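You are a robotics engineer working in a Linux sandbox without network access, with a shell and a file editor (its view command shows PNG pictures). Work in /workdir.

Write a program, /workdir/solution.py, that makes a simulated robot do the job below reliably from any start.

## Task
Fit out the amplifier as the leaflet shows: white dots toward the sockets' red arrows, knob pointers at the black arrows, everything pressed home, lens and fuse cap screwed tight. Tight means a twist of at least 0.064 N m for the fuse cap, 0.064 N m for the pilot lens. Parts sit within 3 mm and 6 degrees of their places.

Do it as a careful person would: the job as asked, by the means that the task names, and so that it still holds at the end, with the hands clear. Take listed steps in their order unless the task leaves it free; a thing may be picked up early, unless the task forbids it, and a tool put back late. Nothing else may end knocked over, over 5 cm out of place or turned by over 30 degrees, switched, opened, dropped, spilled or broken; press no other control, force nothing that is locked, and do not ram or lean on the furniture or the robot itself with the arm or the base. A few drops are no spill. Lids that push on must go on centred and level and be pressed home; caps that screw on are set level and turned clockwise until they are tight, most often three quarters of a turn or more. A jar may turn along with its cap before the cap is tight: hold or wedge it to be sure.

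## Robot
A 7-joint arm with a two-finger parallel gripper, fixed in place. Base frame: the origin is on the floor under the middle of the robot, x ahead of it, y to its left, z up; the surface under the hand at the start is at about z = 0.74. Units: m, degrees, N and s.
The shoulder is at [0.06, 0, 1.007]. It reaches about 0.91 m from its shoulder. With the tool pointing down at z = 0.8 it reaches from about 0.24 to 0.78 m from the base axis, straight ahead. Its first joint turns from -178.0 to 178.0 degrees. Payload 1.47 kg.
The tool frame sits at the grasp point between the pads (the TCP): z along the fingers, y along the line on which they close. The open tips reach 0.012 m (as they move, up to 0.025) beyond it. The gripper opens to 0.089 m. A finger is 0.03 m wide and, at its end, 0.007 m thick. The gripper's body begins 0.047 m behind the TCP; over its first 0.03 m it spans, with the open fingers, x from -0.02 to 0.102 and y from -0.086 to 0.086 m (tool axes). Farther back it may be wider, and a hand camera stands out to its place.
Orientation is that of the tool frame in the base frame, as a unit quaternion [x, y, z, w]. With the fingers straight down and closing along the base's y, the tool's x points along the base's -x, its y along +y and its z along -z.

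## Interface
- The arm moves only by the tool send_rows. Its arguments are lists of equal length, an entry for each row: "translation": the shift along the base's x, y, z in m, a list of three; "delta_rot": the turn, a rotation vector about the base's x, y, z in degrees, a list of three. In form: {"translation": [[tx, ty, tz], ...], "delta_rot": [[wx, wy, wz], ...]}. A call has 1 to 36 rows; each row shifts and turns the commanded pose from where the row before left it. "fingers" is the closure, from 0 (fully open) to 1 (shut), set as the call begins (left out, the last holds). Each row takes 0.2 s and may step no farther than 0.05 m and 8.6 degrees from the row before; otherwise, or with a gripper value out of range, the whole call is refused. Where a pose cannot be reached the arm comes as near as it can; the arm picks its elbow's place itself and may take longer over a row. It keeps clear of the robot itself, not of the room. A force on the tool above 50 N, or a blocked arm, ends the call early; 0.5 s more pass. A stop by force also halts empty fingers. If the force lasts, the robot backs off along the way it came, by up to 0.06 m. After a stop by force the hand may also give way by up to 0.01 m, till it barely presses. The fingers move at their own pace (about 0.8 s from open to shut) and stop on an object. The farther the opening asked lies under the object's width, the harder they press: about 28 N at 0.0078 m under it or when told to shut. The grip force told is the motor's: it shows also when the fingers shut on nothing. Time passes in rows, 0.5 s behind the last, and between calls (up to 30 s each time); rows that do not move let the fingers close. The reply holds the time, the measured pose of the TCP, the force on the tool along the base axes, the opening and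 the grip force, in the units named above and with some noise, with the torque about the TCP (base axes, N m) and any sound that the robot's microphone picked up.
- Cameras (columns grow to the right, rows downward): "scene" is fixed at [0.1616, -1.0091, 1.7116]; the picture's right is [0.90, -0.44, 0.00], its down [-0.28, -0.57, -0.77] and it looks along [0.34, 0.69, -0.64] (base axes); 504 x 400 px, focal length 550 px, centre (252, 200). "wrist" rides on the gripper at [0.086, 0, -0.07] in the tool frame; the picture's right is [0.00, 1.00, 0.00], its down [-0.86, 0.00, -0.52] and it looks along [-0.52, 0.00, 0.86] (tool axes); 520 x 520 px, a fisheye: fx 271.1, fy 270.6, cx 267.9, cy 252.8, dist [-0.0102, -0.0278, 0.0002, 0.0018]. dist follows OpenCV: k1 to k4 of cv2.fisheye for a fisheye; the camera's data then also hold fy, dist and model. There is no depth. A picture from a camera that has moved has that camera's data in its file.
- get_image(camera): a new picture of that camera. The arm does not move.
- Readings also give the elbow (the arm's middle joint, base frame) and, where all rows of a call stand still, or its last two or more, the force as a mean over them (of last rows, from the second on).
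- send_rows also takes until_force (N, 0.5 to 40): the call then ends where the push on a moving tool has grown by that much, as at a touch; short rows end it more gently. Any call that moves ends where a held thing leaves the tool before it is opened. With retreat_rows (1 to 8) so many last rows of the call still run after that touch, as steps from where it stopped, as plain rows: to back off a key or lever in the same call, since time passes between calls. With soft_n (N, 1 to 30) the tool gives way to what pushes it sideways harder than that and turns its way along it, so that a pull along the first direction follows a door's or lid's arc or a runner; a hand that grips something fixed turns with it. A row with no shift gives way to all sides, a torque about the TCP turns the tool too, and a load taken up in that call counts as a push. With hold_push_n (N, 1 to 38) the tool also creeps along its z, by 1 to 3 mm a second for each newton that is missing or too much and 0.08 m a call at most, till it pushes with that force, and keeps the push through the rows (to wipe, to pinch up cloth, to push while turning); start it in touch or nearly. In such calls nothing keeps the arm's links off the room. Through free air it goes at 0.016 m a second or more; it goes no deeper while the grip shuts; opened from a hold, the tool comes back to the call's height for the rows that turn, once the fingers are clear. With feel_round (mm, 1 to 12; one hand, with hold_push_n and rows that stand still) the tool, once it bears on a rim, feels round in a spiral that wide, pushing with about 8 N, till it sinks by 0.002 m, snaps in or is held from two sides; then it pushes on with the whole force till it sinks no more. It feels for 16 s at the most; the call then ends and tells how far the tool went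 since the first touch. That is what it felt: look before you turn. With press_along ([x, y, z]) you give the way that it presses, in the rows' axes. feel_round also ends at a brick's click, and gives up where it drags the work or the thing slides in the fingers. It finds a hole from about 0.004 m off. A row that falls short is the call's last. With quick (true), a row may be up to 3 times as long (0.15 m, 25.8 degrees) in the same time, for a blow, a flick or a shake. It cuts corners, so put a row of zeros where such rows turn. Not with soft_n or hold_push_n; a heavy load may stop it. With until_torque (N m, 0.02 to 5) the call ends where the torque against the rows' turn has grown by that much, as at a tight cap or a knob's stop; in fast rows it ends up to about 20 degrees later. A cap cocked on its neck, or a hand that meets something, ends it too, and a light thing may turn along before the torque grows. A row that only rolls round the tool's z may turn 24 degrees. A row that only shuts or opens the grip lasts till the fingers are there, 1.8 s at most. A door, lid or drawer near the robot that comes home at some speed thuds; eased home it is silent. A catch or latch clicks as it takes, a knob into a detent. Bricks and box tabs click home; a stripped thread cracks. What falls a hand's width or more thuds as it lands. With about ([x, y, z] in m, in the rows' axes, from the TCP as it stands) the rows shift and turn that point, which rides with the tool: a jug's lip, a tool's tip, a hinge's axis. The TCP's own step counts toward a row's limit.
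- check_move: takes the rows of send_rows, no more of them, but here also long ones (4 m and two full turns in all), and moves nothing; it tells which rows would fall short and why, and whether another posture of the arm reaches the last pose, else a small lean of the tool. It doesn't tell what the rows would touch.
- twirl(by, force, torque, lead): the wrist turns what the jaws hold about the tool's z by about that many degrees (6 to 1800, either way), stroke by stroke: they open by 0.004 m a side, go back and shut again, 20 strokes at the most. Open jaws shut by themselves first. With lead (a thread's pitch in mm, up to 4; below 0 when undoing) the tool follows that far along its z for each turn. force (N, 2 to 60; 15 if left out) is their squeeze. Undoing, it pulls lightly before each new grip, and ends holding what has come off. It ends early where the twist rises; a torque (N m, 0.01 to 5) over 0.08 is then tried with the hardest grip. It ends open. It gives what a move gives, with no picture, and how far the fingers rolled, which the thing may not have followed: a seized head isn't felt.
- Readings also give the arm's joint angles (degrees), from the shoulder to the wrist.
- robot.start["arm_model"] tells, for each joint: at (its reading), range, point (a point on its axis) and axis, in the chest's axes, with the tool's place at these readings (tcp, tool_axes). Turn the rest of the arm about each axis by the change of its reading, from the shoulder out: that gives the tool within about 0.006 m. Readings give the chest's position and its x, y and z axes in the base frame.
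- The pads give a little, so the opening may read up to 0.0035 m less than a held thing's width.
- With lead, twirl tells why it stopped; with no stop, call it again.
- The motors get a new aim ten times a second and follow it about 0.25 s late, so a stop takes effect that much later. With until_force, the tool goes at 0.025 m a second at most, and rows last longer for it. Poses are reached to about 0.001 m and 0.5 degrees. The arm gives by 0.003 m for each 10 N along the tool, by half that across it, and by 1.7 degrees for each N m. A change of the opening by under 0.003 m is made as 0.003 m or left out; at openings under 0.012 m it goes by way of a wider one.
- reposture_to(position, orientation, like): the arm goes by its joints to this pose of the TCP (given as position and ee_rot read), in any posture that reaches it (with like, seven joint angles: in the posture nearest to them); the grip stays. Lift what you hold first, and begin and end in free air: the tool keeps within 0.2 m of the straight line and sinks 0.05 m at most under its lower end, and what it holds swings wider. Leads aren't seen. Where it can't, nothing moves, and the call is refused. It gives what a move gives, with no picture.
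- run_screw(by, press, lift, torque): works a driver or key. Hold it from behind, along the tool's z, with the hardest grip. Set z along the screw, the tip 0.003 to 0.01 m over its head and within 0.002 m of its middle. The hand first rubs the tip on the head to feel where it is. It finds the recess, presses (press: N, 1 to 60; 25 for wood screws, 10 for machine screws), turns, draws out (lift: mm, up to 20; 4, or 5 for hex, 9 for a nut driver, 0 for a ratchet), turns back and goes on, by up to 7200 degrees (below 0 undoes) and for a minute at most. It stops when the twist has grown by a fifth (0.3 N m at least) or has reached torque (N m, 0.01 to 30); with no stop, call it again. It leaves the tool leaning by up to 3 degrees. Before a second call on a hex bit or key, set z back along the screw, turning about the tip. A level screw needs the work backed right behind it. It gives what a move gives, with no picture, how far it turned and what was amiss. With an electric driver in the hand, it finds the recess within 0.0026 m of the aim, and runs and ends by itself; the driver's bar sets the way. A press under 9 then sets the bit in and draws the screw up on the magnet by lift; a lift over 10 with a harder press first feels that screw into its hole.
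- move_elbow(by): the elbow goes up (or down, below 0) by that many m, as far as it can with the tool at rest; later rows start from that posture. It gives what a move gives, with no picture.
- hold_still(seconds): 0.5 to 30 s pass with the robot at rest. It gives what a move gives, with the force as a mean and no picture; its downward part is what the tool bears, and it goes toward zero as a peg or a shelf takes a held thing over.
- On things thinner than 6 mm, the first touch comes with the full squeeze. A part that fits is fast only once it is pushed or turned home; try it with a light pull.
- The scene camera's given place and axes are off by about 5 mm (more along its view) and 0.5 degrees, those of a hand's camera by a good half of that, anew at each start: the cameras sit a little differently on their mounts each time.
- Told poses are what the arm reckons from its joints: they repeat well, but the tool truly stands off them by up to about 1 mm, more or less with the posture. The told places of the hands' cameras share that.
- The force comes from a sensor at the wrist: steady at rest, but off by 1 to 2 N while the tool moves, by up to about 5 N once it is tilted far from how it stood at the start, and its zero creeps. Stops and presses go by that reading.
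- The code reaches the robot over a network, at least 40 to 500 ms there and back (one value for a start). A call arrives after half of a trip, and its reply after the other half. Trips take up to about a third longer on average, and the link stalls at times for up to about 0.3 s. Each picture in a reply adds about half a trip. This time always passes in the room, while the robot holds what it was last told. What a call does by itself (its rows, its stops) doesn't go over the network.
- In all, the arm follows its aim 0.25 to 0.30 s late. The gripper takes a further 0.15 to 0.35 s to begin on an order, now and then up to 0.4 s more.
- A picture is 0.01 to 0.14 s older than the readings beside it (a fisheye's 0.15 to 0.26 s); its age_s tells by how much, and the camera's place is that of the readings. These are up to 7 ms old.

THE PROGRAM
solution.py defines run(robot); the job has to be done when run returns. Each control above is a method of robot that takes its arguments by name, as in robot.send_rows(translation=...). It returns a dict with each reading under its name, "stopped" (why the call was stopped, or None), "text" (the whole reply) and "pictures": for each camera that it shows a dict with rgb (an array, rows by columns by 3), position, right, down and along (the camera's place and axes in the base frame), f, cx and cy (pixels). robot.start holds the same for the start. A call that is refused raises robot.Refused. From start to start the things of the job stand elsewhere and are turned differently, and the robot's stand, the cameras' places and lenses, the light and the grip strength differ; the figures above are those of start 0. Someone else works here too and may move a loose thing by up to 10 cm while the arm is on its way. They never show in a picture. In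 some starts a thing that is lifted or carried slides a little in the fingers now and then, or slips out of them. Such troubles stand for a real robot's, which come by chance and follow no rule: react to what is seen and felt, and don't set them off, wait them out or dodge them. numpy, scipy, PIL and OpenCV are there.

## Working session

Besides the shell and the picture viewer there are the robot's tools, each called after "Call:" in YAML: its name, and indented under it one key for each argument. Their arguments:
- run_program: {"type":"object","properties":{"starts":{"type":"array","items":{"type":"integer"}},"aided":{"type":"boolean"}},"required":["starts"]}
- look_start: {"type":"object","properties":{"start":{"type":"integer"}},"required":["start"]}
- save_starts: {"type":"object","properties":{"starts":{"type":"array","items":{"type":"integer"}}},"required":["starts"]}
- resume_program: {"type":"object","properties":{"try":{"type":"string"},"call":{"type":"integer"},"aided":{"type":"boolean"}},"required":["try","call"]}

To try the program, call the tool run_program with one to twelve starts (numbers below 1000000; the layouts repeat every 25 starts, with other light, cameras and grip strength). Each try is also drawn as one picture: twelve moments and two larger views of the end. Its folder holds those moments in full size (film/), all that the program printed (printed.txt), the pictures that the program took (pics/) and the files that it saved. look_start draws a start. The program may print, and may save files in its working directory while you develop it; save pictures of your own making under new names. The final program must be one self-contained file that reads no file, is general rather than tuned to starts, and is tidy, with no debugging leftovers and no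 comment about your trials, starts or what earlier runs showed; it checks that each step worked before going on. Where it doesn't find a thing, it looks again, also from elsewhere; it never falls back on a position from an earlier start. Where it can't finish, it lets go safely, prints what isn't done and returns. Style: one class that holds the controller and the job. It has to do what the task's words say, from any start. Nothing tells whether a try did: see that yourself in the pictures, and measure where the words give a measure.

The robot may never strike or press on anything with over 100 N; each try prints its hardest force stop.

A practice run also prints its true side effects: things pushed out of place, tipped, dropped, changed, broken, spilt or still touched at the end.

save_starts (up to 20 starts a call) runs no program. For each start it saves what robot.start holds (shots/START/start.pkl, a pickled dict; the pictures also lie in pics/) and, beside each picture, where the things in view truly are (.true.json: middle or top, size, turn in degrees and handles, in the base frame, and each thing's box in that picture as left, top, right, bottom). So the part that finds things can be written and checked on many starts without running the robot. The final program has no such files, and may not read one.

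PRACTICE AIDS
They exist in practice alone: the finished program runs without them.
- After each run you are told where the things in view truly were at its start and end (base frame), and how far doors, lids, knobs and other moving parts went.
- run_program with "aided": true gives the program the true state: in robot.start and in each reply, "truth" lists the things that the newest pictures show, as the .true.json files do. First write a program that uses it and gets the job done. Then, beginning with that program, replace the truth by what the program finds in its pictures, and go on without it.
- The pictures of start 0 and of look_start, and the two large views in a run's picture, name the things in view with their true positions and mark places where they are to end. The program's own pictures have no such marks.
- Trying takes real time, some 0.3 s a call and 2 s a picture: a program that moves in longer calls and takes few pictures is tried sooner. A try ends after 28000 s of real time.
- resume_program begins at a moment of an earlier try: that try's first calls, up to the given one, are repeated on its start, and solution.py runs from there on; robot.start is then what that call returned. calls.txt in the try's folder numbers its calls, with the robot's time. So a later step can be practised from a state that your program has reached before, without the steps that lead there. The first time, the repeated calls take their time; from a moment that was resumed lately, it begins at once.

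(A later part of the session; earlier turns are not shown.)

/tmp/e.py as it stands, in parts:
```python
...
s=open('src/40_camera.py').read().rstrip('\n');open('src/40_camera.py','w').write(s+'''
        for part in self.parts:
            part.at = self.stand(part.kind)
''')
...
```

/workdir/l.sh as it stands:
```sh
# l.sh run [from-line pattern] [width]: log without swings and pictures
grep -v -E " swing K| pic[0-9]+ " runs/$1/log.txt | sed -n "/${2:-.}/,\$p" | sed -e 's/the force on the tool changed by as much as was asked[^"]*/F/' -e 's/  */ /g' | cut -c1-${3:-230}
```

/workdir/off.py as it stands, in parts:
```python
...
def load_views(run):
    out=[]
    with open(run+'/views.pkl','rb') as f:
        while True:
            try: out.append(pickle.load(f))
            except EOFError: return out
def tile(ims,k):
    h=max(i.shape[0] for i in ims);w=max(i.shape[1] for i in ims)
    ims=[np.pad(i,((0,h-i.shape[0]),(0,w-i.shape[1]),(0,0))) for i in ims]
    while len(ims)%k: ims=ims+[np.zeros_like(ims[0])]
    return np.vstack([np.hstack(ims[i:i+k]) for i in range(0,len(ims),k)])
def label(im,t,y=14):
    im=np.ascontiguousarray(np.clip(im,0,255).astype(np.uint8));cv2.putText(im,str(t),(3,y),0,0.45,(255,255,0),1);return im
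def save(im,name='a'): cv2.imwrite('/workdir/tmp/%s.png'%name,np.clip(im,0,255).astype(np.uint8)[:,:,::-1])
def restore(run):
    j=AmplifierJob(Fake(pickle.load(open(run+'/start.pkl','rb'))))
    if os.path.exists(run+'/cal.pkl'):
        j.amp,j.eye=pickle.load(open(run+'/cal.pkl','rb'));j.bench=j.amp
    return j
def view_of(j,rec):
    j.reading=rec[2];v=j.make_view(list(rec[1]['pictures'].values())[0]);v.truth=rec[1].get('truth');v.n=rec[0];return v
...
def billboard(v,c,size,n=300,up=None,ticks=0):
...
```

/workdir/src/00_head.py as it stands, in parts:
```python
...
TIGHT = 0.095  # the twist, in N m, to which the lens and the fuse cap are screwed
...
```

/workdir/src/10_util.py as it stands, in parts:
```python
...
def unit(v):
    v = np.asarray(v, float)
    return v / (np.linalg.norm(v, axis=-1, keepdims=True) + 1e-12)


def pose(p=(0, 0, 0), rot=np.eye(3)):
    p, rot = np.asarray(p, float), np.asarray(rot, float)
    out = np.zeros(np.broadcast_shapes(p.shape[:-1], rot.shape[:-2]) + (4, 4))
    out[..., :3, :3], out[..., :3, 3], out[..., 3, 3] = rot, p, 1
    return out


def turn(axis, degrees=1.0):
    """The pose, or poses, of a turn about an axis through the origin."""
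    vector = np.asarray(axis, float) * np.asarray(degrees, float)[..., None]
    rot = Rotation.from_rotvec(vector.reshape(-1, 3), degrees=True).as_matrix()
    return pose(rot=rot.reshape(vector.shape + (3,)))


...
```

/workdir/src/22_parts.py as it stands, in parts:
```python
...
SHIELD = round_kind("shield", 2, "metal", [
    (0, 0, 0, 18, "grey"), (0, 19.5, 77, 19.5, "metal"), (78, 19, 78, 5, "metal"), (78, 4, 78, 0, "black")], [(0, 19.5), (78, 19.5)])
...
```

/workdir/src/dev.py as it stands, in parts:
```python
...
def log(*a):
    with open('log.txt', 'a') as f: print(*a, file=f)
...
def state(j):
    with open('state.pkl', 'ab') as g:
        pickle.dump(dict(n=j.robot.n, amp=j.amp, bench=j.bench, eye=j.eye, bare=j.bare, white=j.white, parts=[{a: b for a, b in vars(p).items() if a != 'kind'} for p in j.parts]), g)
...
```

Call:
run_program:
  starts: [7,13,14]
  aided: true

```text
start 7: the program ran to its end; ended at 1916 s after 1091 calls; force stops 0; side effects: none; picture: runs/022_start7/film.png
truly, at the start (base frame, m): cartridge fuse middle [0.49, -0.18, 0.764], turned -90.0 degrees; plug-in capacitor middle [0.736, 0.191, 0.765], turned 19.0 degrees; rectifier valve middle [0.72, -0.165, 0.766], turned 76.0 degrees; preamp valve middle [0.625, 0.255, 0.784], turned -70.0 degrees; preamp valve middle [0.394, 0.368, 0.755], turned -177.0 degrees; power valve middle [0.737, 0.001, 0.763], turned -101.0 degrees; power valve middle [0.457, -0.323, 0.762], turned -147.0 degrees; valve shield middle [0.495, 0.353, 0.767], turned 148.0 degrees; valve shield middle [0.718, 0.315, 0.768], turned -117.0 degrees; valve guard middle [0.64, -0.275, 0.798], turned 0.0 degrees; fuse cap middle [0.457, -0.265, 0.76], turned -66.0 degrees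; pilot lens middle [0.522, -0.296, 0.757], turned 169.0 degrees; pointer knob middle [0.55, 0.24, 0.756], turned -65.0 degrees; pointer knob middle [0.441, 0.183, 0.749], turned 36.0 degrees; pointer knob middle [0.442, 0.296, 0.749], turned -60.0 degrees; amplifier chassis middle [0.565, 0.03, 0.809], turned -90.0 degrees
truly, at the end (base frame, m): plug-in capacitor middle [0.628, 0.062, 0.845], turned -90.0 degrees; rectifier valve middle [0.628, -0.002, 0.855], turned -90.0 degrees; preamp valve middle [0.559, 0.092, 0.84], turned -90.0 degrees; power valve middle [0.558, -0.016, 0.85], turned -90.0 degrees; power valve middle [0.558, -0.07, 0.85], turned -91.0 degrees; valve shield middle [0.559, 0.092, 0.843], turned 9.0 degrees; valve shield middle [0.559, 0.155, 0.844], turned -58.0 degrees; valve guard middle [0.558, -0.043, 0.855], turned 90.0 degrees; fuse cap middle [0.502, -0.088, 0.83], turned 124.0 degrees; pilot lens middle [0.502, -0.025, 0.817], turned -11.0 degrees; pointer knob middle [0.502, 0.04, 0.816], turned -90.0 degrees; pointer knob middle [0.503, 0.15, 0.816], turned -89.0 degrees; pointer knob middle [0.503, 0.095, 0.816], turned -90.0 degrees; amplifier chassis middle [0.566, 0.03, 0.809], turned -90.0 degrees; brown kit board middle [0.606, 0.03, 0.757], turned -90.0 degrees; amplifier leaflet middle [0.88, -0.22, 0.873], turned -90.0 degrees
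no clear way for the arm; trying again
the knob didn't go into its place; trying again
the amplifier is fitted out

start 13: the program ran to its end; ended at 1682 s after 848 calls; force stops 2, the hardest at 61 N; side effects: none; picture: runs/022_start13/film.png
truly, at the start (base frame, m): plug-in capacitor middle [0.834, 0.27, 0.757], turned -79.0 degrees; rectifier valve middle [0.714, -0.199, 0.766], turned 0.0 degrees; preamp valve middle [0.641, 0.296, 0.763], turned -164.0 degrees; preamp valve middle [0.513, 0.263, 0.763], turned 64.0 degrees; power valve middle [0.792, -0.043, 0.763], turned -163.0 degrees; power valve middle [0.571, -0.284, 0.763], turned -71.0 degrees; valve shield middle [0.756, 0.321, 0.768], turned 129.0 degrees; valve shield middle [0.767, 0.41, 0.76], turned 98.0 degrees; valve guard middle [0.707, -0.28, 0.77], turned -17.0 degrees; fuse cap middle [0.509, -0.223, 0.76], turned -122.0 degrees; pilot lens middle [0.506, -0.275, 0.757], turned -96.0 degrees; pointer knob middle [0.6, 0.24, 0.756], turned -65.0 degrees; pointer knob middle [0.56, 0.258, 0.756], turned -81.0 degrees; pointer knob middle [0.521, 0.337, 0.756], turned -52.0 degrees; amplifier chassis middle [0.615, 0.03, 0.809], turned -90.0 degrees; brown kit board middle [0.655, 0.03, 0.757], turned -90.0 degrees
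truly, at the end (base frame, m): 
the capacitor slipped out of the fingers; trying again
the shield didn't go into its place; trying again
the shield didn't go into its place; trying again
the shield has been moved; trying again
the shield didn't go into its place; trying again
the shield didn't go into its place; trying again
the shield didn't go into its place; trying again
not done: shield, guard, fuse, lens, fuse cap, knob, knob, knob

start 14: the program ran to its end; ended at 2203 s after 1217 calls; force stops 0; side effects: none; picture: runs/022_start14/film.png
truly, at the start (base frame, m): plug-in capacitor middle [0.603, -0.225, 0.765], turned -33.0 degrees; rectifier valve middle [0.517, 0.072, 0.766], turned 0.0 degrees; preamp valve middle [0.396, -0.251, 0.755], turned -171.0 degrees; preamp valve middle [0.506, -0.354, 0.755], turned -118.0 degrees; power valve middle [0.432, 0.114, 0.756], turned 2.0 degrees; power valve middle [0.645, 0.245, 0.794], turned 100.0 degrees; valve shield middle [0.676, -0.312, 0.767], turned -18.0 degrees; valve shield middle [0.433, -0.329, 0.766], turned -175.0 degrees; valve guard middle [0.526, 0.297, 0.789], turned -3.0 degrees; fuse cap middle [0.698, 0.26, 0.76], turned 175.0 degrees; pilot lens middle [0.674, 0.366, 0.757], turned 133.0 degrees; pointer knob middle [0.651, -0.219, 0.756], turned 56.0 degrees; pointer knob middle [0.697, -0.175, 0.756], turned 6.0 degrees; pointer knob middle [0.708, -0.245, 0.756], turned 100.0 degrees; amplifier leaflet middle [0.323, 0.304, 0.873], turned 90.0 degrees; amplifier chassis middle [0.635, 0.02, 0.809], turned 90.0 degrees
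truly, at the end (base frame, m): cartridge fuse middle [0.71, 0.23, 0.764], turned 90.0 degrees; plug-in capacitor middle [0.573, -0.012, 0.845], turned 89.0 degrees; rectifier valve middle [0.573, 0.052, 0.855], turned 89.0 degrees; preamp valve middle [0.643, -0.042, 0.84], turned 89.0 degrees; preamp valve middle [0.643, -0.105, 0.84], turned 90.0 degrees; power valve middle [0.643, 0.066, 0.85], turned 90.0 degrees; power valve middle [0.645, 0.245, 0.794], turned 100.0 degrees; valve shield middle [0.677, -0.312, 0.767], turned -18.0 degrees; valve shield middle [0.432, -0.318, 0.765], turned 113.0 degrees; valve guard middle [0.527, 0.297, 0.788], turned -3.0 degrees; fuse cap middle [0.698, 0.26, 0.76], turned 175.0 degrees; pilot lens middle [0.674, 0.366, 0.757], turned 133.0 degrees; pointer knob middle [0.651, -0.219, 0.756], turned 56.0 degrees; pointer knob middle [0.697, -0.175, 0.756], turned 6.0 degrees; pointer knob middle [0.708, -0.245, 0.756], turned 100.0 degrees; amplifier chassis middle [0.635, 0.02, 0.809], turned 90.0 degrees
the power valve couldn't be taken the right way; trying again
the power valve wasn't found; trying again
the power valve wasn't found; trying again
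the power valve wasn't found; trying again
the power valve wasn't found; trying again
the power valve wasn't found; trying again
the power valve wasn't found; trying again
not done: power valve, shield, shield, guard, fuse, lens, fuse cap, knob, knob, knob
```

```bash
cd /workdir; cat > s.sh <<'E'
# s.sh run: troubles only
for r in "$@"; do echo "== $r: $(cat runs/$r/printed.txt | tr '\n' '|' | cut -c1-700)"; grep -E "^(!|TIGHT|CPU|> nudge|> make_room|Trace|[A-Za-z]*Error)|heard: (pop|crash|thud|crack)|REFUSED|out of reach|left the tool|blocked" runs/$r/log.txt | cut -c1-150 | uniq | head -40; done
E
sh s.sh 022_start7 022_start13 022_start14
```

```text
== 022_start7: no clear way for the arm; trying again|the knob didn't go into its place; trying again|the amplifier is fitted out|
> make_room capacitor call 134
> nudge capacitor call 134
   REFUSED reposture_to it found no way there; nothing moved
   #499 t869 send_ K[ -3.3 127.6 906.8] F[-14.2  -4.9  35.6] w0.0/22 {'until_force': 40} ['heard: pop']
   #507 t892 send_ K[  1.6 130.7 906.7] F[-13.9  -3.9  36.8] w0.0/22 {'until_force': 40} ['heard: pop']
! lower no clear way for the arm
! screw_on no clear way for the arm
TIGHT 726.6734517827582
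TIGHT 722.707744450966
! seat the knob didn't go into its place
! fit_knob the knob didn't go into its place
CPU 131.694258392
== 022_start13: the capacitor slipped out of the fingers; trying again|the shield didn't go into its place; trying again|the shield didn't go into its place; trying again|the shield has been moved; trying again|the shield didn't go into its place; trying again|the shield didn't go into its place; trying again|the shield didn't go into its place; trying again|not done: shield, guard, fuse, lens, fuse cap, knob, knob, knob|
   #141 t288 send_ K[-206.9 -366.1  799.5] F[-0.6  0.4 -0.4] w20.5/0 {'until_force': 15} ['stopped in row 6: the held thing left the tool; the command
! take the capacitor slipped out of the fingers
! push_on the capacitor slipped out of the fingers
   #545 t1116 send_ K[ -0.8 126.3 906.5] F[-8.4 -3.5 30.9] w0.0/22 {'until_force': 31} ['heard: pop', 'stops so far: 1, the hardest at 52 N']
! seat the shield didn't go into its place
! push_on the shield didn't go into its place
! seat the shield didn't go into its place
! push_on the shield didn't go into its place
! confirm the shield has been moved
! take the shield has been moved
! push_on the shield has been moved
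! seat the shield didn't go into its place
! push_on the shield didn't go into its place
! seat the shield didn't go into its place
! push_on the shield didn't go into its place
! seat the shield didn't go into its place
! push_on the shield didn't go into its place
CPU 108.296096545
== 022_start14: the power valve couldn't be taken the right way; trying again|the power valve wasn't found; trying again|the power valve wasn't found; trying again|the power valve wasn't found; trying again|the power valve wasn't found; trying again|the power valve wasn't found; trying again|the power valve wasn't found; trying again|not done: power valve, shield, shield, guard, fuse, lens, fuse cap, knob, knob, knob|
> make_room rectifier call 47
> nudge rectifier call 47
   REFUSED reposture_to it found no way there; nothing moved
> make_room power valve call 398
> nudge power valve call 398
> make_room power valve call 411
> nudge power valve call 411
> make_room power valve call 424
> nudge power valve call 424
> make_room power valve call 437
> nudge power valve call 437
> make_room power valve call 450
> nudge power valve call 450
> make_room power valve call 463
> nudge power valve call 463
> make_room power valve call 476
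> nudge power valve call 476
> make_room power valve call 489
> nudge power valve call 489
> make_room power valve call 502
> nudge power valve call 502
> make_room power valve call 515
> nudge power valve call 515
! push_on the power valve couldn't be taken the right way
> make_room power valve call 537
> nudge power valve call 537
> make_room power valve call 550
> nudge power valve call 550
> make_room power valve call 573
> nudge power valve call 573
! locate the power valve wasn't found
! push_on the power valve wasn't found
! locate the power valve wasn't found
! push_on the power valve wasn't found
! locate the power valve wasn't found
! push_on the power valve wasn't found
! locate the power valve wasn't found
! push_on the power valve wasn't found
! locate the power valve wasn't found
! push_on the power valve wasn't found
```

```bash
cd /workdir; awk '/> push_on shield/{n++} n>=1' runs/022_start7/log.txt | awk '/> push_on guard/{exit} {print}' | grep -v " pic[0-9]" | sed -e 's/the force on the tool changed by as much as was asked[^"]*/F/' -e 's/send_ //' -e 's/  */ /g' | grep -v "swing K" | cut -c1-170
```

```text
> push_on shield [ -8. 125. 805.] 72 8 call 443
< locate . K[154.7 284.7 767.5] tilt 90 head -21.0 q0.81 TRUE d[-0.3 -0.6 0.2] tilt 90 yaw -117.0 ft [0.744, 0.791] 
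< end_is_closed True ratio 3.43 facing 0.77 
< plan_hop hop(2.0/0.0 final) lean 30>60 end K[-225. 375. 779.] pitch 60 
> take shield hop(2.0/0.0 rest) call 454
 #455 t785 K[111.1 298.8 852.3] F[ 0.3 0.2 -0.5] w47.3/0 {'fingers': 0.472} 
< confirm q0.41 off 2.1 
 #459 t791 K[145.5 289.1 780.8] F[ 0.2 0.2 -0.2] w47.3/0 {'until_force': 7} 
 #460 t792 K[145.5 289.1 781. ] F[ 0.3 0.3 -0.2] w38.8/28 {'fingers': 0.663} 
 #461 t795 K[144.8 289.9 821.1] F[ 0.2 0.2 -0.6] w38.8/27 {'until_force': 15} 
 #465 t801 K[-211.7 375.5 797.2] F[ 2. 1.7 -2.7] w38.8/28 {'until_force': 5} 
 #466 t804 K[-211.7 375.2 788.8] F[ 1.9 1.8 -2.1] w38.8/28 {'until_force': 4} ["stopped in row 10: F"]
< lower above -0.4 
 #467 t805 K[-211.7 375.2 788.8] F[ 2.1 1.8 -2.4] w46.7/0 {'fingers': 0.472} 
 #468 t807 K[-168.8 374.5 813.2] F[ 1.9 1.7 -2.3] w46.7/0 
MOVED valve shield [-225.2 374.6 778.8] tilt 0 yaw -11.0 call 472
< locate . K[-226. 375.4 779. ] tilt 0 head 0.0 q0.72 TRUE d[ 0.8 -0.8 -0.2] tilt 0 yaw -11.0 ft [0.74, 0.818] 
< end_is_closed True ratio 15.15 facing 1.00 
< plan_fit hop(0.2/0.1 final) lean 0>0 end K[ -8. 125. 844.] pitch 0 
> take shield hop(0.2/0.1 final) call 478
< confirm q0.72 off 0.2 
 #483 t825 K[-225.9 375.4 797.7] F[ 0.2 -0.1 0.2] w46.7/0 {'until_force': 7} 
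 #484 t826 K[-226. 375.3 797.6] F[ 0.1 -0.1 0.2] w38.8/23 {'fingers': 0.663} 
 #485 t828 K[-225.9 375.4 837.6] F[ 0.2 -0.1 -0.1] w38.8/22 {'until_force': 15} 
 #488 t834 K[ -8.1 124.5 938.4] F[ 0.1 0.1 -0.2] w38.8/23 {'until_force': 5} 
 #489 t842 K[ -8.1 125.1 863. ] F[0.6 0. 0.5] w38.8/22 {'until_force': 4} ["stopped in row 35: F"]
< lower above 0.4 
< seat above 0.4 
 #490 t844 K[ -7.3 125.4 862.9] F[ 0.2 -0.4 1. ] w38.8/22 {'until_force': 10} ["stopped in row 8: F"]
 #491 t845 K[ -7.7 124.6 863. ] F[0.4 0. 0.3] w46.7/0 {'fingers': 0.472} 
 #492 t847 K[ -7.8 125.2 912.6] F[ 0.2 -0.4 0.3] w46.7/0 
 #494 t850 K[ -7.9 125.2 931.9] F[0.4 0. 0.1] w0.0/21 {'fingers': 1.0} 
 #495 t851 K[ -8. 124.6 914.1] F[ 0.4 -0.1 0.1] w0.0/22 {'until_force': 5} 
 #496 t855 K[ -8. 125. 906.9] F[ 0.2 -0.3 1. ] w0.0/22 {'until_force': 3} ["stopped in row 17: F"]
 #497 t859 K[ -4.8 126.9 907.7] F[-0.8 -0.2 3.2] w0.0/22 {'until_force': 20} ["stopped in row 17: F"]
 #498 t864 K[ -3.4 127.4 908. ] F[-0.7 -0.2 4.1] w0.0/21 {'until_force': 31} ["stopped in row 21: F"]
 #499 t869 K[ -3.3 127.6 906.8] F[-14.2 -4.9 35.6] w0.0/22 {'until_force': 40} ['heard: pop']
 #500 t870 K[ -8.9 123.9 930. ] F[ 0.3 -0.2 0.2] w0.0/22 ['heard: snap']
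< press -0.21 {'pop', 'snap'} 
 #502 t872 K[ -8.4 124.9 931.7] F[ 0.3 -0.1 -0.1] w0.0/22 {'fingers': 1.0} 
 #503 t874 K[ -7.8 125.1 913.9] F[ 0.2 -0.3 0.2] w0.0/22 {'until_force': 5} 
 #504 t877 K[ -8. 125.1 907.1] F[0.2 0. 0.7] w0.0/22 {'until_force': 3} ["stopped in row 15: F"]
 #505 t881 K[ -4.3 127. 907.2] F[0.6 0.1 1.9] w0.0/22 {'until_force': 20} ["stopped in row 17: F"]
 #506 t886 K[ -0.3 129.7 907.5] F[-0.6 -0.3 3.9] w0.0/21 {'until_force': 31} ["stopped in row 22: F"]
 #507 t892 K[ 1.6 130.7 906.7] F[-13.9 -3.9 36.8] w0.0/22 {'until_force': 40} ['heard: pop']
 #508 t893 K[ -7.7 124.9 930.8] F[ 0.2 -0.1 0.2] w0.0/22 
< press -0.31 {'pop'} 
MOVED valve shield [ -6.2 124.8 843.8] tilt 0 yaw -58.0 call 512
< check_chassis [565.2 30.7 0.2] 0.13 
> push_on shield [ -8. 62. 805.] 72 8 call 512
< locate . K[-69.4 322.8 767.5] tilt 90 head -117.9 q0.73 TRUE d[ 1. -0.3 -0.7] tilt 90 yaw 148.0 ft [0.742, 0.793] 
< end_is_closed True ratio 3.73 facing 0.77 
< plan_hop hop(3.2/0.0 final) lean 44>45 end K[-226. 374. 779.] pitch 45 
> take shield hop(3.2/0.0 rest) call 522
 #523 t916 K[-128.5 299. 866.7] F[ 0. -0.4 -0.6] w46.7/0 {'fingers': 0.472} 
< confirm q0.66 off 0.2 
 #530 t928 K[-77. 311.4 778.2] F[-0.6 -0.7 -0.4] w46.7/0 {'until_force': 7} 
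 #531 t930 K[-77. 311.5 778.4] F[-0.6 -0.8 -0.4] w38.8/22 {'fingers': 0.663} 
 #532 t932 K[-76.7 311. 818.5] F[-0.6 -0.6 -0.5] w38.8/22 {'until_force': 15} 
 #537 t940 K[-216.4 377.3 799.9] F[ 1.6 1.2 -1.3] w38.8/23 {'until_force': 5} 
 #538 t943 K[-215.9 377.8 792.5] F[ 1.5 0.7 -0.5] w38.8/22 {'until_force': 4} ["stopped in row 11: F"]
< lower above -0.1 
 #539 t944 K[-215.9 377.8 792.5] F[ 1.6 1.1 -1. ] w46.7/0 {'fingers': 0.472} 
 #540 t946 K[-182.2 386.4 827.6] F[ 1.6 1.2 -1.5] w46.7/0 
< locate . K[-227.2 374.5 779. ] tilt 0 head 0.0 q0.71 TRUE d[ 0.9 0.4 -0.2] tilt 0 yaw 39.0 ft [0.74, 0.818] 
< end_is_closed True ratio 17.51 facing 1.00 
< plan_fit hop(0.3/0.2 final) lean 0>0 end K[ -8. 62. 844.] pitch 0 
> take shield hop(0.3/0.2 final) call 550
< confirm q0.73 off 0.6 
 #555 t964 K[-227.1 374.2 797.7] F[ 0.4 -0.3 0.6] w46.7/0 {'until_force': 7} 
 #556 t966 K[-227.2 374.1 797.6] F[ 0.4 -0.3 0.6] w38.8/28 {'fingers': 0.663} 
 #557 t968 K[-226.8 374. 837.8] F[ 0.3 -0.3 0.2] w38.8/27 {'until_force': 15} 
 #560 t973 K[ -7.6 61.7 938.9] F[ 0.2 -0.3 0.2] w38.8/27 {'until_force': 5} 
 #561 t980 K[ -7.3 61.8 862.5] F[ 0.2 -0.5 1. ] w38.8/28 {'until_force': 4} ["stopped in row 35: F"]
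< lower above -0.1 
< seat above -0.1 
 #562 t982 K[ -7.2 61.7 862.5] F[-0.7 -0.4 1.3] w38.8/27 {'until_force': 10} ["stopped in row 8: F"]
 #563 t984 K[ -8.1 62.3 862.7] F[ 0.2 -0.4 0.5] w46.7/0 {'fingers': 0.472} 
 #564 t985 K[ -8. 62.1 912.5] F[ 0. -0.4 0.6] w46.7/0 
 #566 t988 K[ -8.5 62.1 932. ] F[ 0. -0.3 0.3] w0.0/21 {'fingers': 1.0} 
 #567 t989 K[ -7.7 61.8 914. ] F[ 0.2 -0.4 0.7] w0.0/22 {'until_force': 5} 
 #568 t993 K[ -8.3 62.2 907.2] F[ 0.1 -0.4 1.4] w0.0/21 {'until_force': 3} ["stopped in row 17: F"]
 #569 t997 K[ -5.1 63. 906.2] F[ 0.4 -0.4 0.7] w0.0/21 {'until_force': 20} ['heard: snap', "stopped in row 16: F"]
 #570 t998 K[ -7.6 61.9 932.5] F[ 0.2 -0.3 0.4] w0.0/21 
< press -0.81 {'pop', 'snap'} 
 #572 t1000 K[ -7.6 61.9 932.3] F[ 0.3 -0.4 0.6] w0.0/21 {'fingers': 1.0} 
 #573 t1001 K[ -7.9 62. 914.7] F[ 0.4 -0.4 0.8] w0.0/21 {'until_force': 5} 
 #574 t1006 K[ -7.6 61.6 906. ] F[ 0.3 -0.4 1.3] w0.0/22 {'until_force': 3} ["stopped in row 19: F"]
 #575 t1009 K[ -7.8 61.6 906. ] F[-0.7 -0.7 2.1] w0.0/22 {'until_force': 20} ["stopped in row 13: F"]
 #576 t1013 K[ -7.5 61.7 906. ] F[-1.2 -0.8 4.1] w0.0/22 {'until_force': 31} ["stopped in row 18: F"]
 #577 t1018 K[ -7.4 61.7 906. ] F[-1.2 -1. 4.2] w0.0/21 {'until_force': 40} ["stopped in row 22: F"]
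 #578 t1020 K[ -9. 62.4 930.6] F[-0.2 -0.5 0.4] w0.0/21 
< press -1.01 set() 
 #580 t1022 K[ -7.9 125.2 932. ] F[-0.1 -0.6 0.6] w0.0/21 {'fingers': 1.0} 
 #581 t1023 K[ -8. 124.9 913.9] F[-0.1 -0.6 0.8] w0.0/21 {'until_force': 5} 
 #582 t1027 K[ -8. 125. 907.1] F[-0.1 -0.6 1.2] w0.0/22 {'until_force': 3} ["stopped in row 17: F"]
 #583 t1031 K[ -4.2 127. 907.2] F[ 0.3 -0.5 2.3] w0.0/22 {'until_force': 20} ["stopped in row 17: F"]
 #584 t1036 K[ 0.9 129.7 907.1] F[0.1 0.2 4. ] w0.0/21 {'until_force': 31} ["stopped in row 22: F"]
 #585 t1041 K[ 5.6 132.1 906.1] F[-4.7 -1.2 31.8] w0.0/22 {'until_force': 40} 
 #586 t1043 K[ -7.9 124.3 931. ] F[ 0.2 -0.5 0.5] w0.0/21 
< press -0.91 set() 
MOVED valve shield [ -7. 61.3 842.8] tilt 0 yaw 9.0 call 589
< check_chassis [565.4 30.8 0.2] 0.08 
```

```bash
cd /workdir; cat > r.sh <<'E'
# r.sh run from to: log between call numbers, without swings and pictures
awk -v a=$2 -v b=$3 '{if (match($0,/^   #[0-9]+/)) n=substr($0,5,RLENGTH-4)+0} n>=a && n<=b' runs/$1/log.txt | grep -v " pic[0-9]" | sed -e 's/the force on the tool changed by as much as was asked[^"]*/F/' -e 's/send_ //' -e 's/  */ /g' -e "s/{'until_force': \([0-9.]*\)}/u\1/" -e "s/{'fingers': \([0-9.]*\)}/g/" -e 's/\["stopped in row \([0-9]*\): F"\]/S\1/' | grep -v "${4:-swing K}" | cut -c1-${5:-170}
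E
sh r.sh 022_start13 525 600; grep -h "^< seat\|^> push_on" runs/022_start7/log.txt | cut -c1-60 | tr '\n' ';'
```

```text
< end_is_closed True ratio 13.61 facing 1.00 
< plan_fit hop(0.4/0.3 final) lean 0>0 end K[ -8. 125. 844.] pitch 0 
> take shield hop(0.4/0.3 final) call 525
< confirm q0.70 off 0.3 
 #529 t1070 K[-196.4 -345.1 797.2] F[ 0. -0.2 0.5] w46.7/0 u7 ['stops so far: 1, the hardest at 52 N']
 #530 t1072 K[-196.3 -345.1 797.5] F[-0.2 -0.2 0.9] w38.7/28 g ['stops so far: 1, the hardest at 52 N']
 #531 t1074 K[-196.4 -345.6 837.8] F[ 0.2 -0.5 -0.1] w38.7/27 u15 ['stops so far: 1, the hardest at 52 N']
 #535 t1083 K[ -8.1 125.2 939.1] F[-0.1 -0.2 0.4] w38.7/27 u5 ['stops so far: 1, the hardest at 52 N']
 #536 t1091 K[ -8.1 124.3 864.4] F[ 0. -0.5 1. ] w38.7/27 u4 ['stops so far: 1, the hardest at 52 N', "stopped in row 35: F"]
< lower above 1.9 
< seat above 1.9 
 #537 t1093 K[ -7.9 124.4 864.4] F[-0.5 -0.9 1. ] w38.7/27 u10 ['stops so far: 1, the hardest at 52 N', "stopped in row 8: F"]
 #538 t1095 K[ -7.9 124.9 864.3] F[-0.2 -0.4 0.2] w46.7/0 g ['stops so far: 1, the hardest at 52 N']
 #539 t1097 K[ -8.3 124.7 913.3] F[-0.1 -0.1 0.1] w46.7/0 ['stops so far: 1, the hardest at 52 N']
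 #541 t1100 K[ -7.6 125.2 931.3] F[-0.3 -0.7 0.3] w0.0/23 g ['stops so far: 1, the hardest at 52 N']
 #542 t1102 K[ -8.2 125. 913.6] F[-0.3 -0.3 0.5] w0.0/23 u5 ['stops so far: 1, the hardest at 52 N']
 #543 t1106 K[ -8.1 124.9 907.3] F[-0.3 -0.3 0.8] w0.0/22 u3 ['stops so far: 1, the hardest at 52 N', "stopped in row 14: F"]
 #544 t1110 K[ -4.5 125.6 907.1] F[-0.9 -0.4 2.2] w0.0/23 u20 ['stops so far: 1, the hardest at 52 N', "stopped in row 18: F"]
 #545 t1116 K[ -0.8 126.3 906.5] F[-8.4 -3.5 30.9] w0.0/22 u31 ['heard: pop', 'stops so far: 1, the hardest at 52 N']
 #546 t1119 K[ 1.8 126.7 908. ] F[-0.7 -0.2 4.3] w0.0/24 u40 ['stops so far: 2, the hardest at 61 N', 'stopped in row 15: the force on the tool passed its limit at 61 N (
 #547 t1121 K[ -8.9 125.1 928.9] F[ 0.3 -0.1 0.2] w0.0/23 ['stops so far: 2, the hardest at 61 N']
< press 0.99 {'pop'} 
 #549 t1123 K[ -8.7 125.2 931.5] F[-0.2 -0.5 0.1] w0.0/23 g ['stops so far: 2, the hardest at 61 N']
 #550 t1124 K[ -8. 124.6 913.7] F[ 0.1 -0.4 0.5] w0.0/23 u5 ['stops so far: 2, the hardest at 61 N']
 #551 t1128 K[ -7.8 125.2 907.4] F[-0.1 -0.2 1.4] w0.0/22 u3 ['stops so far: 2, the hardest at 61 N', "stopped in row 16: F"]
 #552 t1133 K[ -4.6 125.9 908. ] F[-1. -0.1 3. ] w0.0/23 u20 ['stops so far: 2, the hardest at 61 N', "stopped in row 18: F"]
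 #553 t1138 K[ -2.4 126.2 908.5] F[-1. -0.1 4.4] w0.0/23 u31 ['stops so far: 2, the hardest at 61 N', "stopped in row 22: F"]
 #554 t1144 K[ -2.1 126.1 907.1] F[-13.8 -4.1 33. ] w0.0/22 u40 ['stops so far: 2, the hardest at 61 N']
 #555 t1145 K[-10.2 124.9 930.3] F[ 0. -0.3 0.1] w0.0/22 ['stops so far: 2, the hardest at 61 N']
< press 0.09 set() 
MOVED valve shield [ -7.3 124.8 843.9] tilt 0 yaw -3.0 call 559
< check_chassis [614.8 30.1 0.1] -0.22 
> push_on shield [ -8. 62. 805.] 72 8 call 559
< locate . K[139.2 291.5 768. ] tilt 91 head -144.0 q0.93 TRUE d[ 1.8 -0. -0.1] tilt 90 yaw 129.0 ft [0.744, 0.791] 
< end_is_closed True ratio 2.23 facing 0.79 
< plan_hop hop(2.9/0.0 final) lean 29>60 end K[-196. 255. 779.] pitch 60 
> take shield hop(2.9/0.0 rest) call 571
 #572 t1173 K[ 45.7 300.5 847.1] F[-0.2 -0.6 0. ] w47.3/0 g ['stops so far: 2, the hardest at 61 N']
< confirm q0.37 off 1.1 
 #577 t1182 K[131. 285.6 781.6] F[-0.5 -0.3 0.7] w47.3/0 u7 ['stops so far: 2, the hardest at 61 N']
 #578 t1184 K[130.9 285.2 781.8] F[-0.1 -0.8 0.5] w38.7/28 g ['stops so far: 2, the hardest at 61 N']
 #579 t1186 K[131. 284.2 822.1] F[-0.4 -0.4 -0.1] w38.7/27 u15 ['stops so far: 2, the hardest at 61 N']
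 #584 t1195 K[-196.3 268.5 797.8] F[-0.3 -0.3 0.4] w38.7/28 u5 ['stops so far: 2, the hardest at 61 N']
 #585 t1197 K[-196.4 268.5 791.1] F[-0.7 -0.9 1. ] w38.7/27 u4 ['stops so far: 2, the hardest at 61 N', "stopped in row 9: F"]
< lower above 1.4 
 #586 t1199 K[-196.4 268.5 791.1] F[-0.3 -0.2 0.4] w46.7/0 g ['stops so far: 2, the hardest at 61 N']
 #587 t1201 K[-196.9 311.3 815.8] F[ 0. -0.4 0.2] w46.7/0 ['stops so far: 2, the hardest at 61 N']
< locate . K[-193.2 253. 779. ] tilt 0 head 90.0 q0.37 TRUE d[-2.6 0.1 -0.1] tilt 179 yaw 108.0 ft [0.74, 0.819] 
< end_is_closed True ratio 3.56 facing 1.00 
< plan_fit hop(0.3/0.2 final) lean 0>0 end K[ -8. 62. 844.] pitch 0 
> take shield hop(0.3/0.2 final) call 596
< confirm q0.42 off 3.4 
> push_on rectifier [ 62.  -32.  805.5] 13 7 call 43;< seat  above 1.6 ;< seat  above 0.7 ;> push_on capacitor [ 62.   32.  805.5] 13 7 call 126;< seat  above -0.1 ;< seat  above 0.9 ;> push_on preamp valve [ -8.  125.  805.5] 13 7 call 204;< seat  above 0.8 ;> push_on preamp valve [ -8.   62.  805.5] 13 7 call 241;< seat  above 0.3 ;< seat  above 0.8 ;> push_on power valve [ -8.  -46.  805.5] 13 7 call 298;< seat  above 0.4 ;< seat  above 0.6 ;> push_on power valve [  -8.  -100.   805.5] 13 7 call 378;< seat  above 1.1 ;< seat  above 0.7 ;> push_on shield [ -8. 125. 805.] 72 8 call 443;< seat  above 0.4 ;> push_on shield [ -8.  62. 805.] 72 8 call 512;< seat  above -0.1 ;> push_on guard [ -8. -73. 803.] 50 9 call 589;< seat  above 2.6 ;< seat  above 1.0 ;< seat  above 7.4 ;< seat  above 2.5 ;< seat  above 2.0 ;
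```

```bash
cd /workdir; cat > t_end.py <<'E'
from off import *
import re
def ends(run):
    j=restore(run);L=load_views(run);S=[]
    with open(run+'/state.pkl','rb') as g:
        while True:
            try: S.append(pickle.load(g))
            except EOFError: break
    pic=None
    for line in open(run+'/log.txt'):
        m=re.search(r'#(\d+) pic(\d+)',line)
        if m: n,pic=map(int,m.groups())
        if line.startswith('< end_is_closed'):
            v=view_of(j,L[pic]);s=[x for x in S if x['n']<n][-1];best=None
            for p,d in zip(j.parts,s['parts']):
                if p.kind is SHIELD and d['at'] is not None and not d['fitted']:
                    for e in (d['at']@pose(78*Z),d['at']@turn(X,180)):
                        w=v.pose[:3,3]-e[:3,3]
                        if unit(w)@e[:3,2]>0.2 and (best is None or np.linalg.norm(w)<best[0]): best=np.linalg.norm(w),e
            yield v,best[1],line.split()[4]
if __name__=='__main__':
    ims=[]
    for run in sys.argv[1].split(','):
        for v,e,r in ends('runs/'+run):
            ims.append(label(billboard(v,e[:3,3],64,200,up=Z if abs(e[2,2])<.7 else X),run[-7:]+' '+r))
    save(tile(ims,7))
E
python3 t_end.py 022_start7,022_start13; grep -l end_is_closed runs/*/log.txt
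```

```text
runs/015_start7/log.txt
runs/022_start13/log.txt
runs/022_start7/log.txt
```

View /workdir/tmp/a.png

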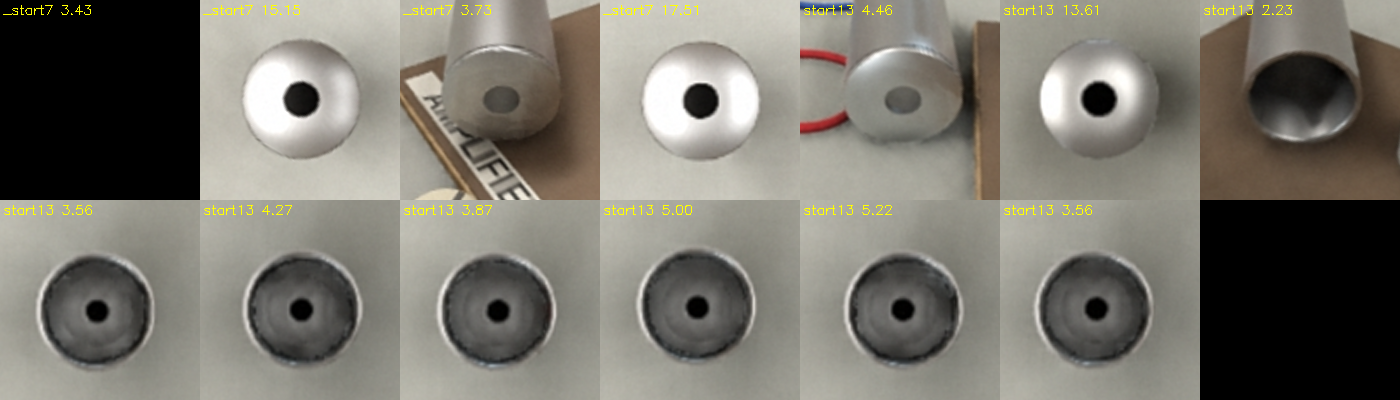

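```bash
cd /workdir; sed -i "s/ -e 's\/send_ \/\/'/ -e 's\/send_ \/\/' -e \"s\/'stops so far[^']*'\/\/\"/" r.sh; sh r.sh 022_start13 112 165; echo; grep -n -B6 "passed its limit at 52" runs/022_start13/log.txt | cut -c1-150 | head -12
```

```text
< locate . K[218.9 240.9 756.5] tilt 91 head -169.8 q0.84 TRUE d[ 0.5 -0.3 0.3] tilt 91 yaw -79.0 ft [0.733, 0.781] 
< plan_hop hop(9.3/0.0 rest) lean 28>30 end K[-195. -345. 756.] pitch 119 cpu2
> take capacitor hop(9.3/0.0 rest) call 113
 #114 t234 K[159.3 228.8 847.1] F[-0.2 0.1 0. ] w40.5/0 g 
< confirm q0.84 off 0.3 
 #118 t241 K[209. 239.5 770.8] F[-0.3 -0.1 0.1] w40.5/0 u7 
 #119 t242 K[209. 239.5 770.6] F[-0.5 0.3 0.2] w32.8/23 g 
 #120 t245 K[208.9 239.7 810.4] F[-0.3 0.1 -0.7] w32.8/23 u15 
 #125 t255 K[-189.3 -336.3 778.1] F[-0.4 0.7 -0.7] w32.5/28 u5 
 #126 t257 K[-189.5 -336.1 773.8] F[-0.3 0.2 0. ] w32.5/27 u4 S7
< lower above 3.4 
 #127 t259 K[-189.5 -336.2 773.8] F[-0.3 0.1 -0.4] w41.3/0 g 
 #128 t260 K[-177.5 -313.5 817.3] F[-0.2 0.1 -0.5] w41.3/0 
MOVED plug-in capacitor [-195.1 -345.5 755.9] tilt 90 yaw 150.0 call 131
< locate . K[-195.1 -345.8 755.7] tilt 90 head -123.6 q0.79 TRUE d[0. 0.4 0.1] tilt 90 yaw 150.0 ft [0.733, 0.779] 
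< plan_hop hop(4.4/0.0 final) lean 60>30 end K[ 60. -225. 789.] pitch 30 cpu2
> take capacitor hop(4.4/0.0 rest) call 134
< confirm q0.69 off 0.9 
 #139 t284 K[-207.1 -366.5 770.5] F[-0.3 0.1 -0.1] w41.3/0 u7 
 #140 t286 K[-207.1 -366.4 770.3] F[-0.3 -0.1 0. ] w32.5/23 g 
 #141 t288 K[-206.9 -366.1 799.5] F[-0.6 0.4 -0.4] w20.5/0 u15 ['stopped in row 6: the held thing left the tool; the commanded pose is now the measured one']
! take the capacitor slipped out of the fingers
! push_on the capacitor slipped out of the fingers
> recover call 141
 #143 t291 K[-206.8 -366. 829.5] F[-0.4 -0.1 -0.3] w23.2/0 u15 
MOVED plug-in capacitor [-200.1 -349.5 755.9] tilt 90 yaw 151.0 call 146
< check_chassis [613.9 29.9 0.1] -0.15 
> push_on capacitor [ 62. 32. 805.5] 13 7 call 146
< locate . K[-200.3 -349.5 755.8] tilt 90 head 61.4 q0.80 TRUE d[0.4 0.1 0. ] tilt 90 yaw 151.0 ft [0.733, 0.779] 
< plan_hop hop(4.7/0.0 final) lean 30>60 end K[ 60. 300. 789.] pitch 60 cpu2
> take capacitor hop(4.7/0.0 rest) call 152
 #153 t309 K[-194.3 -356. 863.5] F[-0.4 -0.2 -0.1] w40.5/0 g 
< confirm q0.84 off 0.4 
 #158 t317 K[-209.8 -366.7 770.2] F[-0.7 0.2 -0.3] w40.5/0 u7 
 #159 t319 K[-209.8 -366.8 770.4] F[-0.3 0.2 0.3] w32.5/23 g 
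 #160 t321 K[-210.1 -366.9 810. ] F[-0.5 0.3 -0.9] w32.5/23 u15 
 #165 t332 K[ 50.2 311.1 826.6] F[-0.9 0. -0.7] w32.5/22 u5 

396-   #350 t710 swing K[ -8.  62. 925.] q[   8   18    1  101    0   61 -110] dq1 
397-   #351 t711 send_ K[ -7.7  62.  924.7] F[-0.2  0.   0. ] w0.0/22 {'fingers': 1.0} 
398-   #352 t713 send_ K[ -8.2  61.7 906.9] F[-0.4 -0.3  0. ] w0.0/23 {'until_force': 5} 
399-   #353 t717 send_ K[ -7.5  61.6 900.4] F[-0.5 -0.2  0.8] w0.0/22 {'until_force': 3} ["stopped in row 16: the force on the tool changed by as much
400-   #354 t721 send_ K[ -3.9  61.9 900.5] F[-0.9 -0.4  2. ] w0.0/23 {'until_force': 20} ["stopped in row 17: the force on the tool changed by as muc
401-   #355 t726 send_ K[  1.   63.3 899.9] F[-5.4 -1.1 30. ] w0.0/22 {'until_force': 31} 
402:   #356 t730 send_ K[  3.2  63.6 900.9] F[-1.6 -0.1  3.8] w0.0/22 {'until_force': 40} ['stops so far: 1, the hardest at 52 N', 'stopped in row 14:
```

```bash
cd /workdir; sh r.sh 022_start14 380 450; grep "< locate\|< survey" runs/022_start14/log.txt | tail -22 | cut -c1-210
```

```text
< survey gua[ 109 -276] shi[-41 330] shi[ -6 -220] kno[-16 239] kno[-63 194] kno[-73 264] pow[175 325] pow[204 -92] fus[ -62 -240] len[ -38 -346] fus[ -75 -209] cpu12
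< locate . K[204. -93.6 754.5] tilt 91 head 85.4 q0.67 TRUE d[1.2 0. 0.6] tilt 91 yaw 1.0 ft [0.732, 0.778] cpu15
< plan_hop hop(inf/0.0 final) lean 90>0 end K[ 135. -225. 794.] pitch 0 
> make_room power valve call 398
> nudge power valve call 398
< plan_nudge [ 199.2 -112.9 792.6] [28. -0.9 0. ]
 #400 t731 K[ 199.3 -113.1 838. ] F[0.2 0. 0. ] w0.0/23 g 
 #401 t733 K[ 199.5 -112.9 800.9] F[0. 0. 0.4] w0.0/23 u4 
 #402 t736 K[ 199.2 -113.2 795.1] F[ 0.3 -0.1 0.5] w0.0/22 u2.5 S10
 #403 t742 K[ 170.7 -112.3 782.6] F[0.9 0.3 1. ] w0.0/23 {'hold_push_n': 4, 'press_along': [0, 0, -1]} 
 #404 t744 K[ 171.6 -112.2 788.2] F[-0.1 0. 0. ] w0.0/23 
 #405 t745 K[ 171.5 -112. 828.4] F[ 0. -0.2 0.2] w0.0/23 
< locate . K[204.4 -92.4 754.8] tilt 91 head 82.6 q0.67 TRUE d[1.5 0.2 0.2] tilt 91 yaw 2.0 ft [0.733, 0.778] 
< plan_hop hop(inf/0.0 final) lean 91>0 end K[ 135. -225. 794.] pitch 0 
> make_room power valve call 411
> nudge power valve call 411
< plan_nudge [ 199.5 -111.8 793.2] [28. -0.9 0. ]
 #413 t758 K[ 199.6 -112.2 838.3] F[0.1 0.2 0.3] w0.0/23 g 
 #414 t760 K[ 199.3 -112. 800.9] F[-0.1 0.1 0.4] w0.0/22 u4 
 #415 t763 K[ 198.9 -112.1 795.3] F[0.1 0. 0.9] w0.0/22 u2.5 S11
 #416 t769 K[ 170.8 -110.8 781.5] F[1.1 0.1 0.8] w0.0/23 {'hold_push_n': 4, 'press_along': [0, 0, -1]} 
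 #417 t771 K[ 171.5 -111. 787.8] F[0.3 0.1 0.2] w0.0/22 
 #418 t772 K[ 171.7 -111.1 827.7] F[0.1 0.1 0.3] w0.0/22 
< locate . K[204.1 -90.8 754.5] tilt 91 head 87.3 q0.66 TRUE d[0.3 0.8 0.5] tilt 91 yaw 1.0 ft [0.733, 0.777] 
< plan_hop hop(inf/0.0 final) lean 90>0 end K[ 135. -225. 794.] pitch 0 
> make_room power valve call 424
> nudge power valve call 424
< plan_nudge [ 199.3 -110.2 792.7] [28. -0.8 0. ]
 #426 t784 K[ 199.6 -110.3 837.9] F[-0.1 0.3 0. ] w0.0/23 g 
 #427 t786 K[ 199.6 -109.9 800.9] F[0.2 0.1 0.4] w0.0/22 u4 
 #428 t790 K[ 199. -110.2 794.5] F[0.1 0. 0.6] w0.0/22 u2.5 S12
 #429 t796 K[ 171.2 -109.4 781.5] F[1. 0. 0.9] w0.0/23 {'hold_push_n': 4, 'press_along': [0, 0, -1]} 
 #430 t798 K[ 171.7 -109.3 786.9] F[0. 0.2 0.3] w0.0/23 
 #431 t799 K[ 171.7 -109.5 827.1] F[0.1 0.1 0.1] w0.0/23 
MOVED power valve [203.8 -89.6 755.1] tilt 91 yaw 5.0 call 434
< locate . K[204.7 -89.4 754.4] tilt 91 head 71.0 q0.65 TRUE d[0.9 0.3 0.6] tilt 91 yaw 5.0 ft [0.736, 0.774] 
< plan_hop hop(inf/0.0 final) lean 90>0 end K[ 135. -225. 794.] pitch 0 
> make_room power valve call 437
> nudge power valve call 437
< plan_nudge [ 200.4 -108.7 792.6] [28. 0. -0.]
 #439 t810 K[ 200.4 -108.9 837.4] F[0.3 0.4 0.1] w0.0/22 g 
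 #440 t813 K[ 200.6 -108.6 800.9] F[0.1 0.2 0.2] w0.0/23 u4 
 #441 t816 K[ 200.5 -108.9 795.2] F[0.4 0.7 0.9] w0.0/23 u2.5 S11
 #442 t822 K[ 171.8 -108.9 783. ] F[1.1 0.2 1.2] w0.0/22 {'hold_push_n': 4, 'press_along': [0, 0, -1]} 
 #443 t824 K[ 172.6 -108.7 788.5] F[ 0.1 -0.1 0.1] w0.0/23 
 #444 t825 K[ 172.6 -109. 828.8] F[0.4 0.1 0.4] w0.0/23 
< locate . K[204.2 -88. 754.5] tilt 91 head 93.9 q0.65 TRUE d[0.4 0.6 0.6] tilt 91 yaw 177.0 ft [0.736, 0.774] 
< plan_hop hop(inf/0.0 final) lean 90>0 end K[ 135. -225. 794.] pitch 0 
> make_room power valve call 450
> nudge power valve call 450
< plan_nudge [ 199.6 -107.4 792.6] [28. -0.5 0. ]
< locate . K[205.1 -26.5 754.7] tilt 91 head 87.1 q0.61 TRUE d[1.9 1.1 0.4] tilt 91 yaw 180.0 ft [0.736, 0.774] cpu2
< locate . K[202.9  19.  754.5] tilt 91 head 89.0 q0.61 TRUE d[-0.1  2.6  0.5] tilt 91 yaw 180.0 ft [0.736, 0.774] cpu2
< locate . K[ 134.1 -432.8  754.5] tilt 91 head -35.1 q0.64 TRUE d[-0.8 -0.1  0.5] tilt 91 yaw 59.0 ft [0.736, 0.774] 
< locate . K[ 60.5 225.3 794. ] tilt 0 head 0.0 q0.54 TRUE d[0.8 0.1 0.1] tilt 0 yaw -12.0 ft [0.749, 0.839] 
< survey  gua[ 108 -275] shi[-42 331] shi[  -9 -223] kno[-16 239] kno[-63 195] kno[-73 265] pow[195 330] fus[ -62 -239] len[ -38 -345] fus[ -75 -209] cpu13
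< survey  gua[ 108 -275] shi[-42 331] shi[  -5 -224] kno[-16 239] kno[-73 265] kno[-63 195] pow[195 330] fus[ -63 -238] len[ -39 -346] fus[ -75 -209] cpu13
< survey  gua[ 108 -276] shi[-42 331] shi[  -9 -223] kno[-16 239] kno[-73 265] kno[-62 195] pow[195 330] fus[ -63 -239] len[ -38 -346] fus[ -75 -209] cpu13
< survey  gua[ 109 -275] shi[-42 331] shi[  -8 -230] kno[-73 265] kno[-63 195] kno[-16 239] pow[195 331] fus[ -63 -239] len[ -38 -346] fus[ -75 -210] cpu12
< survey  gua[ 108 -274] shi[-42 331] shi[  -7 -229] kno[-16 239] kno[-73 265] kno[-63 195] pow[193 326] fus[ -62 -239] len[ -39 -346] fus[ -75 -210] cpu12
< survey  gua[ 109 -276] shi[-42 330] shi[  -7 -231] kno[-16 239] kno[-63 194] kno[-73 265] pow[195 330] fus[ -63 -239] len[ -38 -345] fus[ -75 -210] cpu10
< survey  gua[ 108 -275] shi[-42 331] shi[  -8 -230] kno[-73 265] kno[-16 239] kno[-63 195] pow[195 330] fus[ -63 -239] len[ -39 -346] fus[ -75 -210] cpu10
< survey  gua[ 108 -276] shi[-42 331] shi[  -7 -229] kno[-16 239] kno[-73 265] kno[-62 195] pow[194 328] fus[ -62 -239] len[ -39 -345] fus[ -75 -210] cpu11
< survey  gua[ 108 -275] shi[-42 331] shi[  -7 -229] kno[-16 239] kno[-62 195] kno[-73 265] pow[195 331] fus[ -62 -238] len[ -38 -345] fus[ -75 -210] cpu11
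< survey  gua[ 109 -275] shi[-42 331] shi[  -7 -229] kno[-16 239] kno[-63 195] kno[-73 265] pow[195 332] fus[ -62 -239] len[ -37 -345] fus[ -74 -210] cpu11
< survey  gua[ 109 -275] shi[-42 331] shi[  -8 -223] kno[-17 239] kno[-63 195] kno[-73 265] pow[196 335] fus[ -62 -238] len[ -38 -345] fus[ -74 -210] cpu11
< survey  gua[ 109 -275] shi[-42 331] shi[  -7 -229] kno[-16 239] kno[-73 265] kno[-63 195] pow[195 330] fus[ -61 -238] len[ -38 -345] fus[ -74 -210] cpu11
< survey  gua[ 108 -275] shi[-42 331] shi[  -8 -230] kno[-16 239] kno[-63 196] kno[-73 265] pow[196 331] fus[ -62 -239] len[ -38 -345] fus[ -75 -210] cpu11
< survey  gua[ 109 -275] shi[-42 331] shi[  -8 -230] kno[-16 239] kno[-73 265] kno[-62 195] pow[194 328] fus[ -62 -239] len[ -39 -346] fus[ -75 -210] cpu12
< survey  gua[ 109 -275] shi[-42 330] shi[  -7 -229] kno[-16 239] kno[-73 265] kno[-63 194] pow[194 329] fus[ -63 -239] len[ -38 -346] fus[ -75 -210] cpu11
< survey  gua[ 109 -274] shi[-42 330] shi[  -7 -230] kno[-17 239] kno[-63 195] kno[-74 265] pow[195 337] fus[ -62 -239] len[ -37 -345] fus[ -75 -210] cpu11
< survey  gua[ 109 -275] shi[-43 331] shi[  -7 -230] kno[-17 239] kno[-74 265] kno[-64 194] pow[195 334] fus[ -63 -239] len[ -38 -346] fus[ -75 -210] cpu11
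< survey  gua[ 109 -275] shi[-43 330] shi[  -7 -222] kno[-17 239] kno[-63 195] kno[-73 265] pow[195 331] fus[ -62 -239] len[ -39 -346] fus[ -75 -210] cpu11
```

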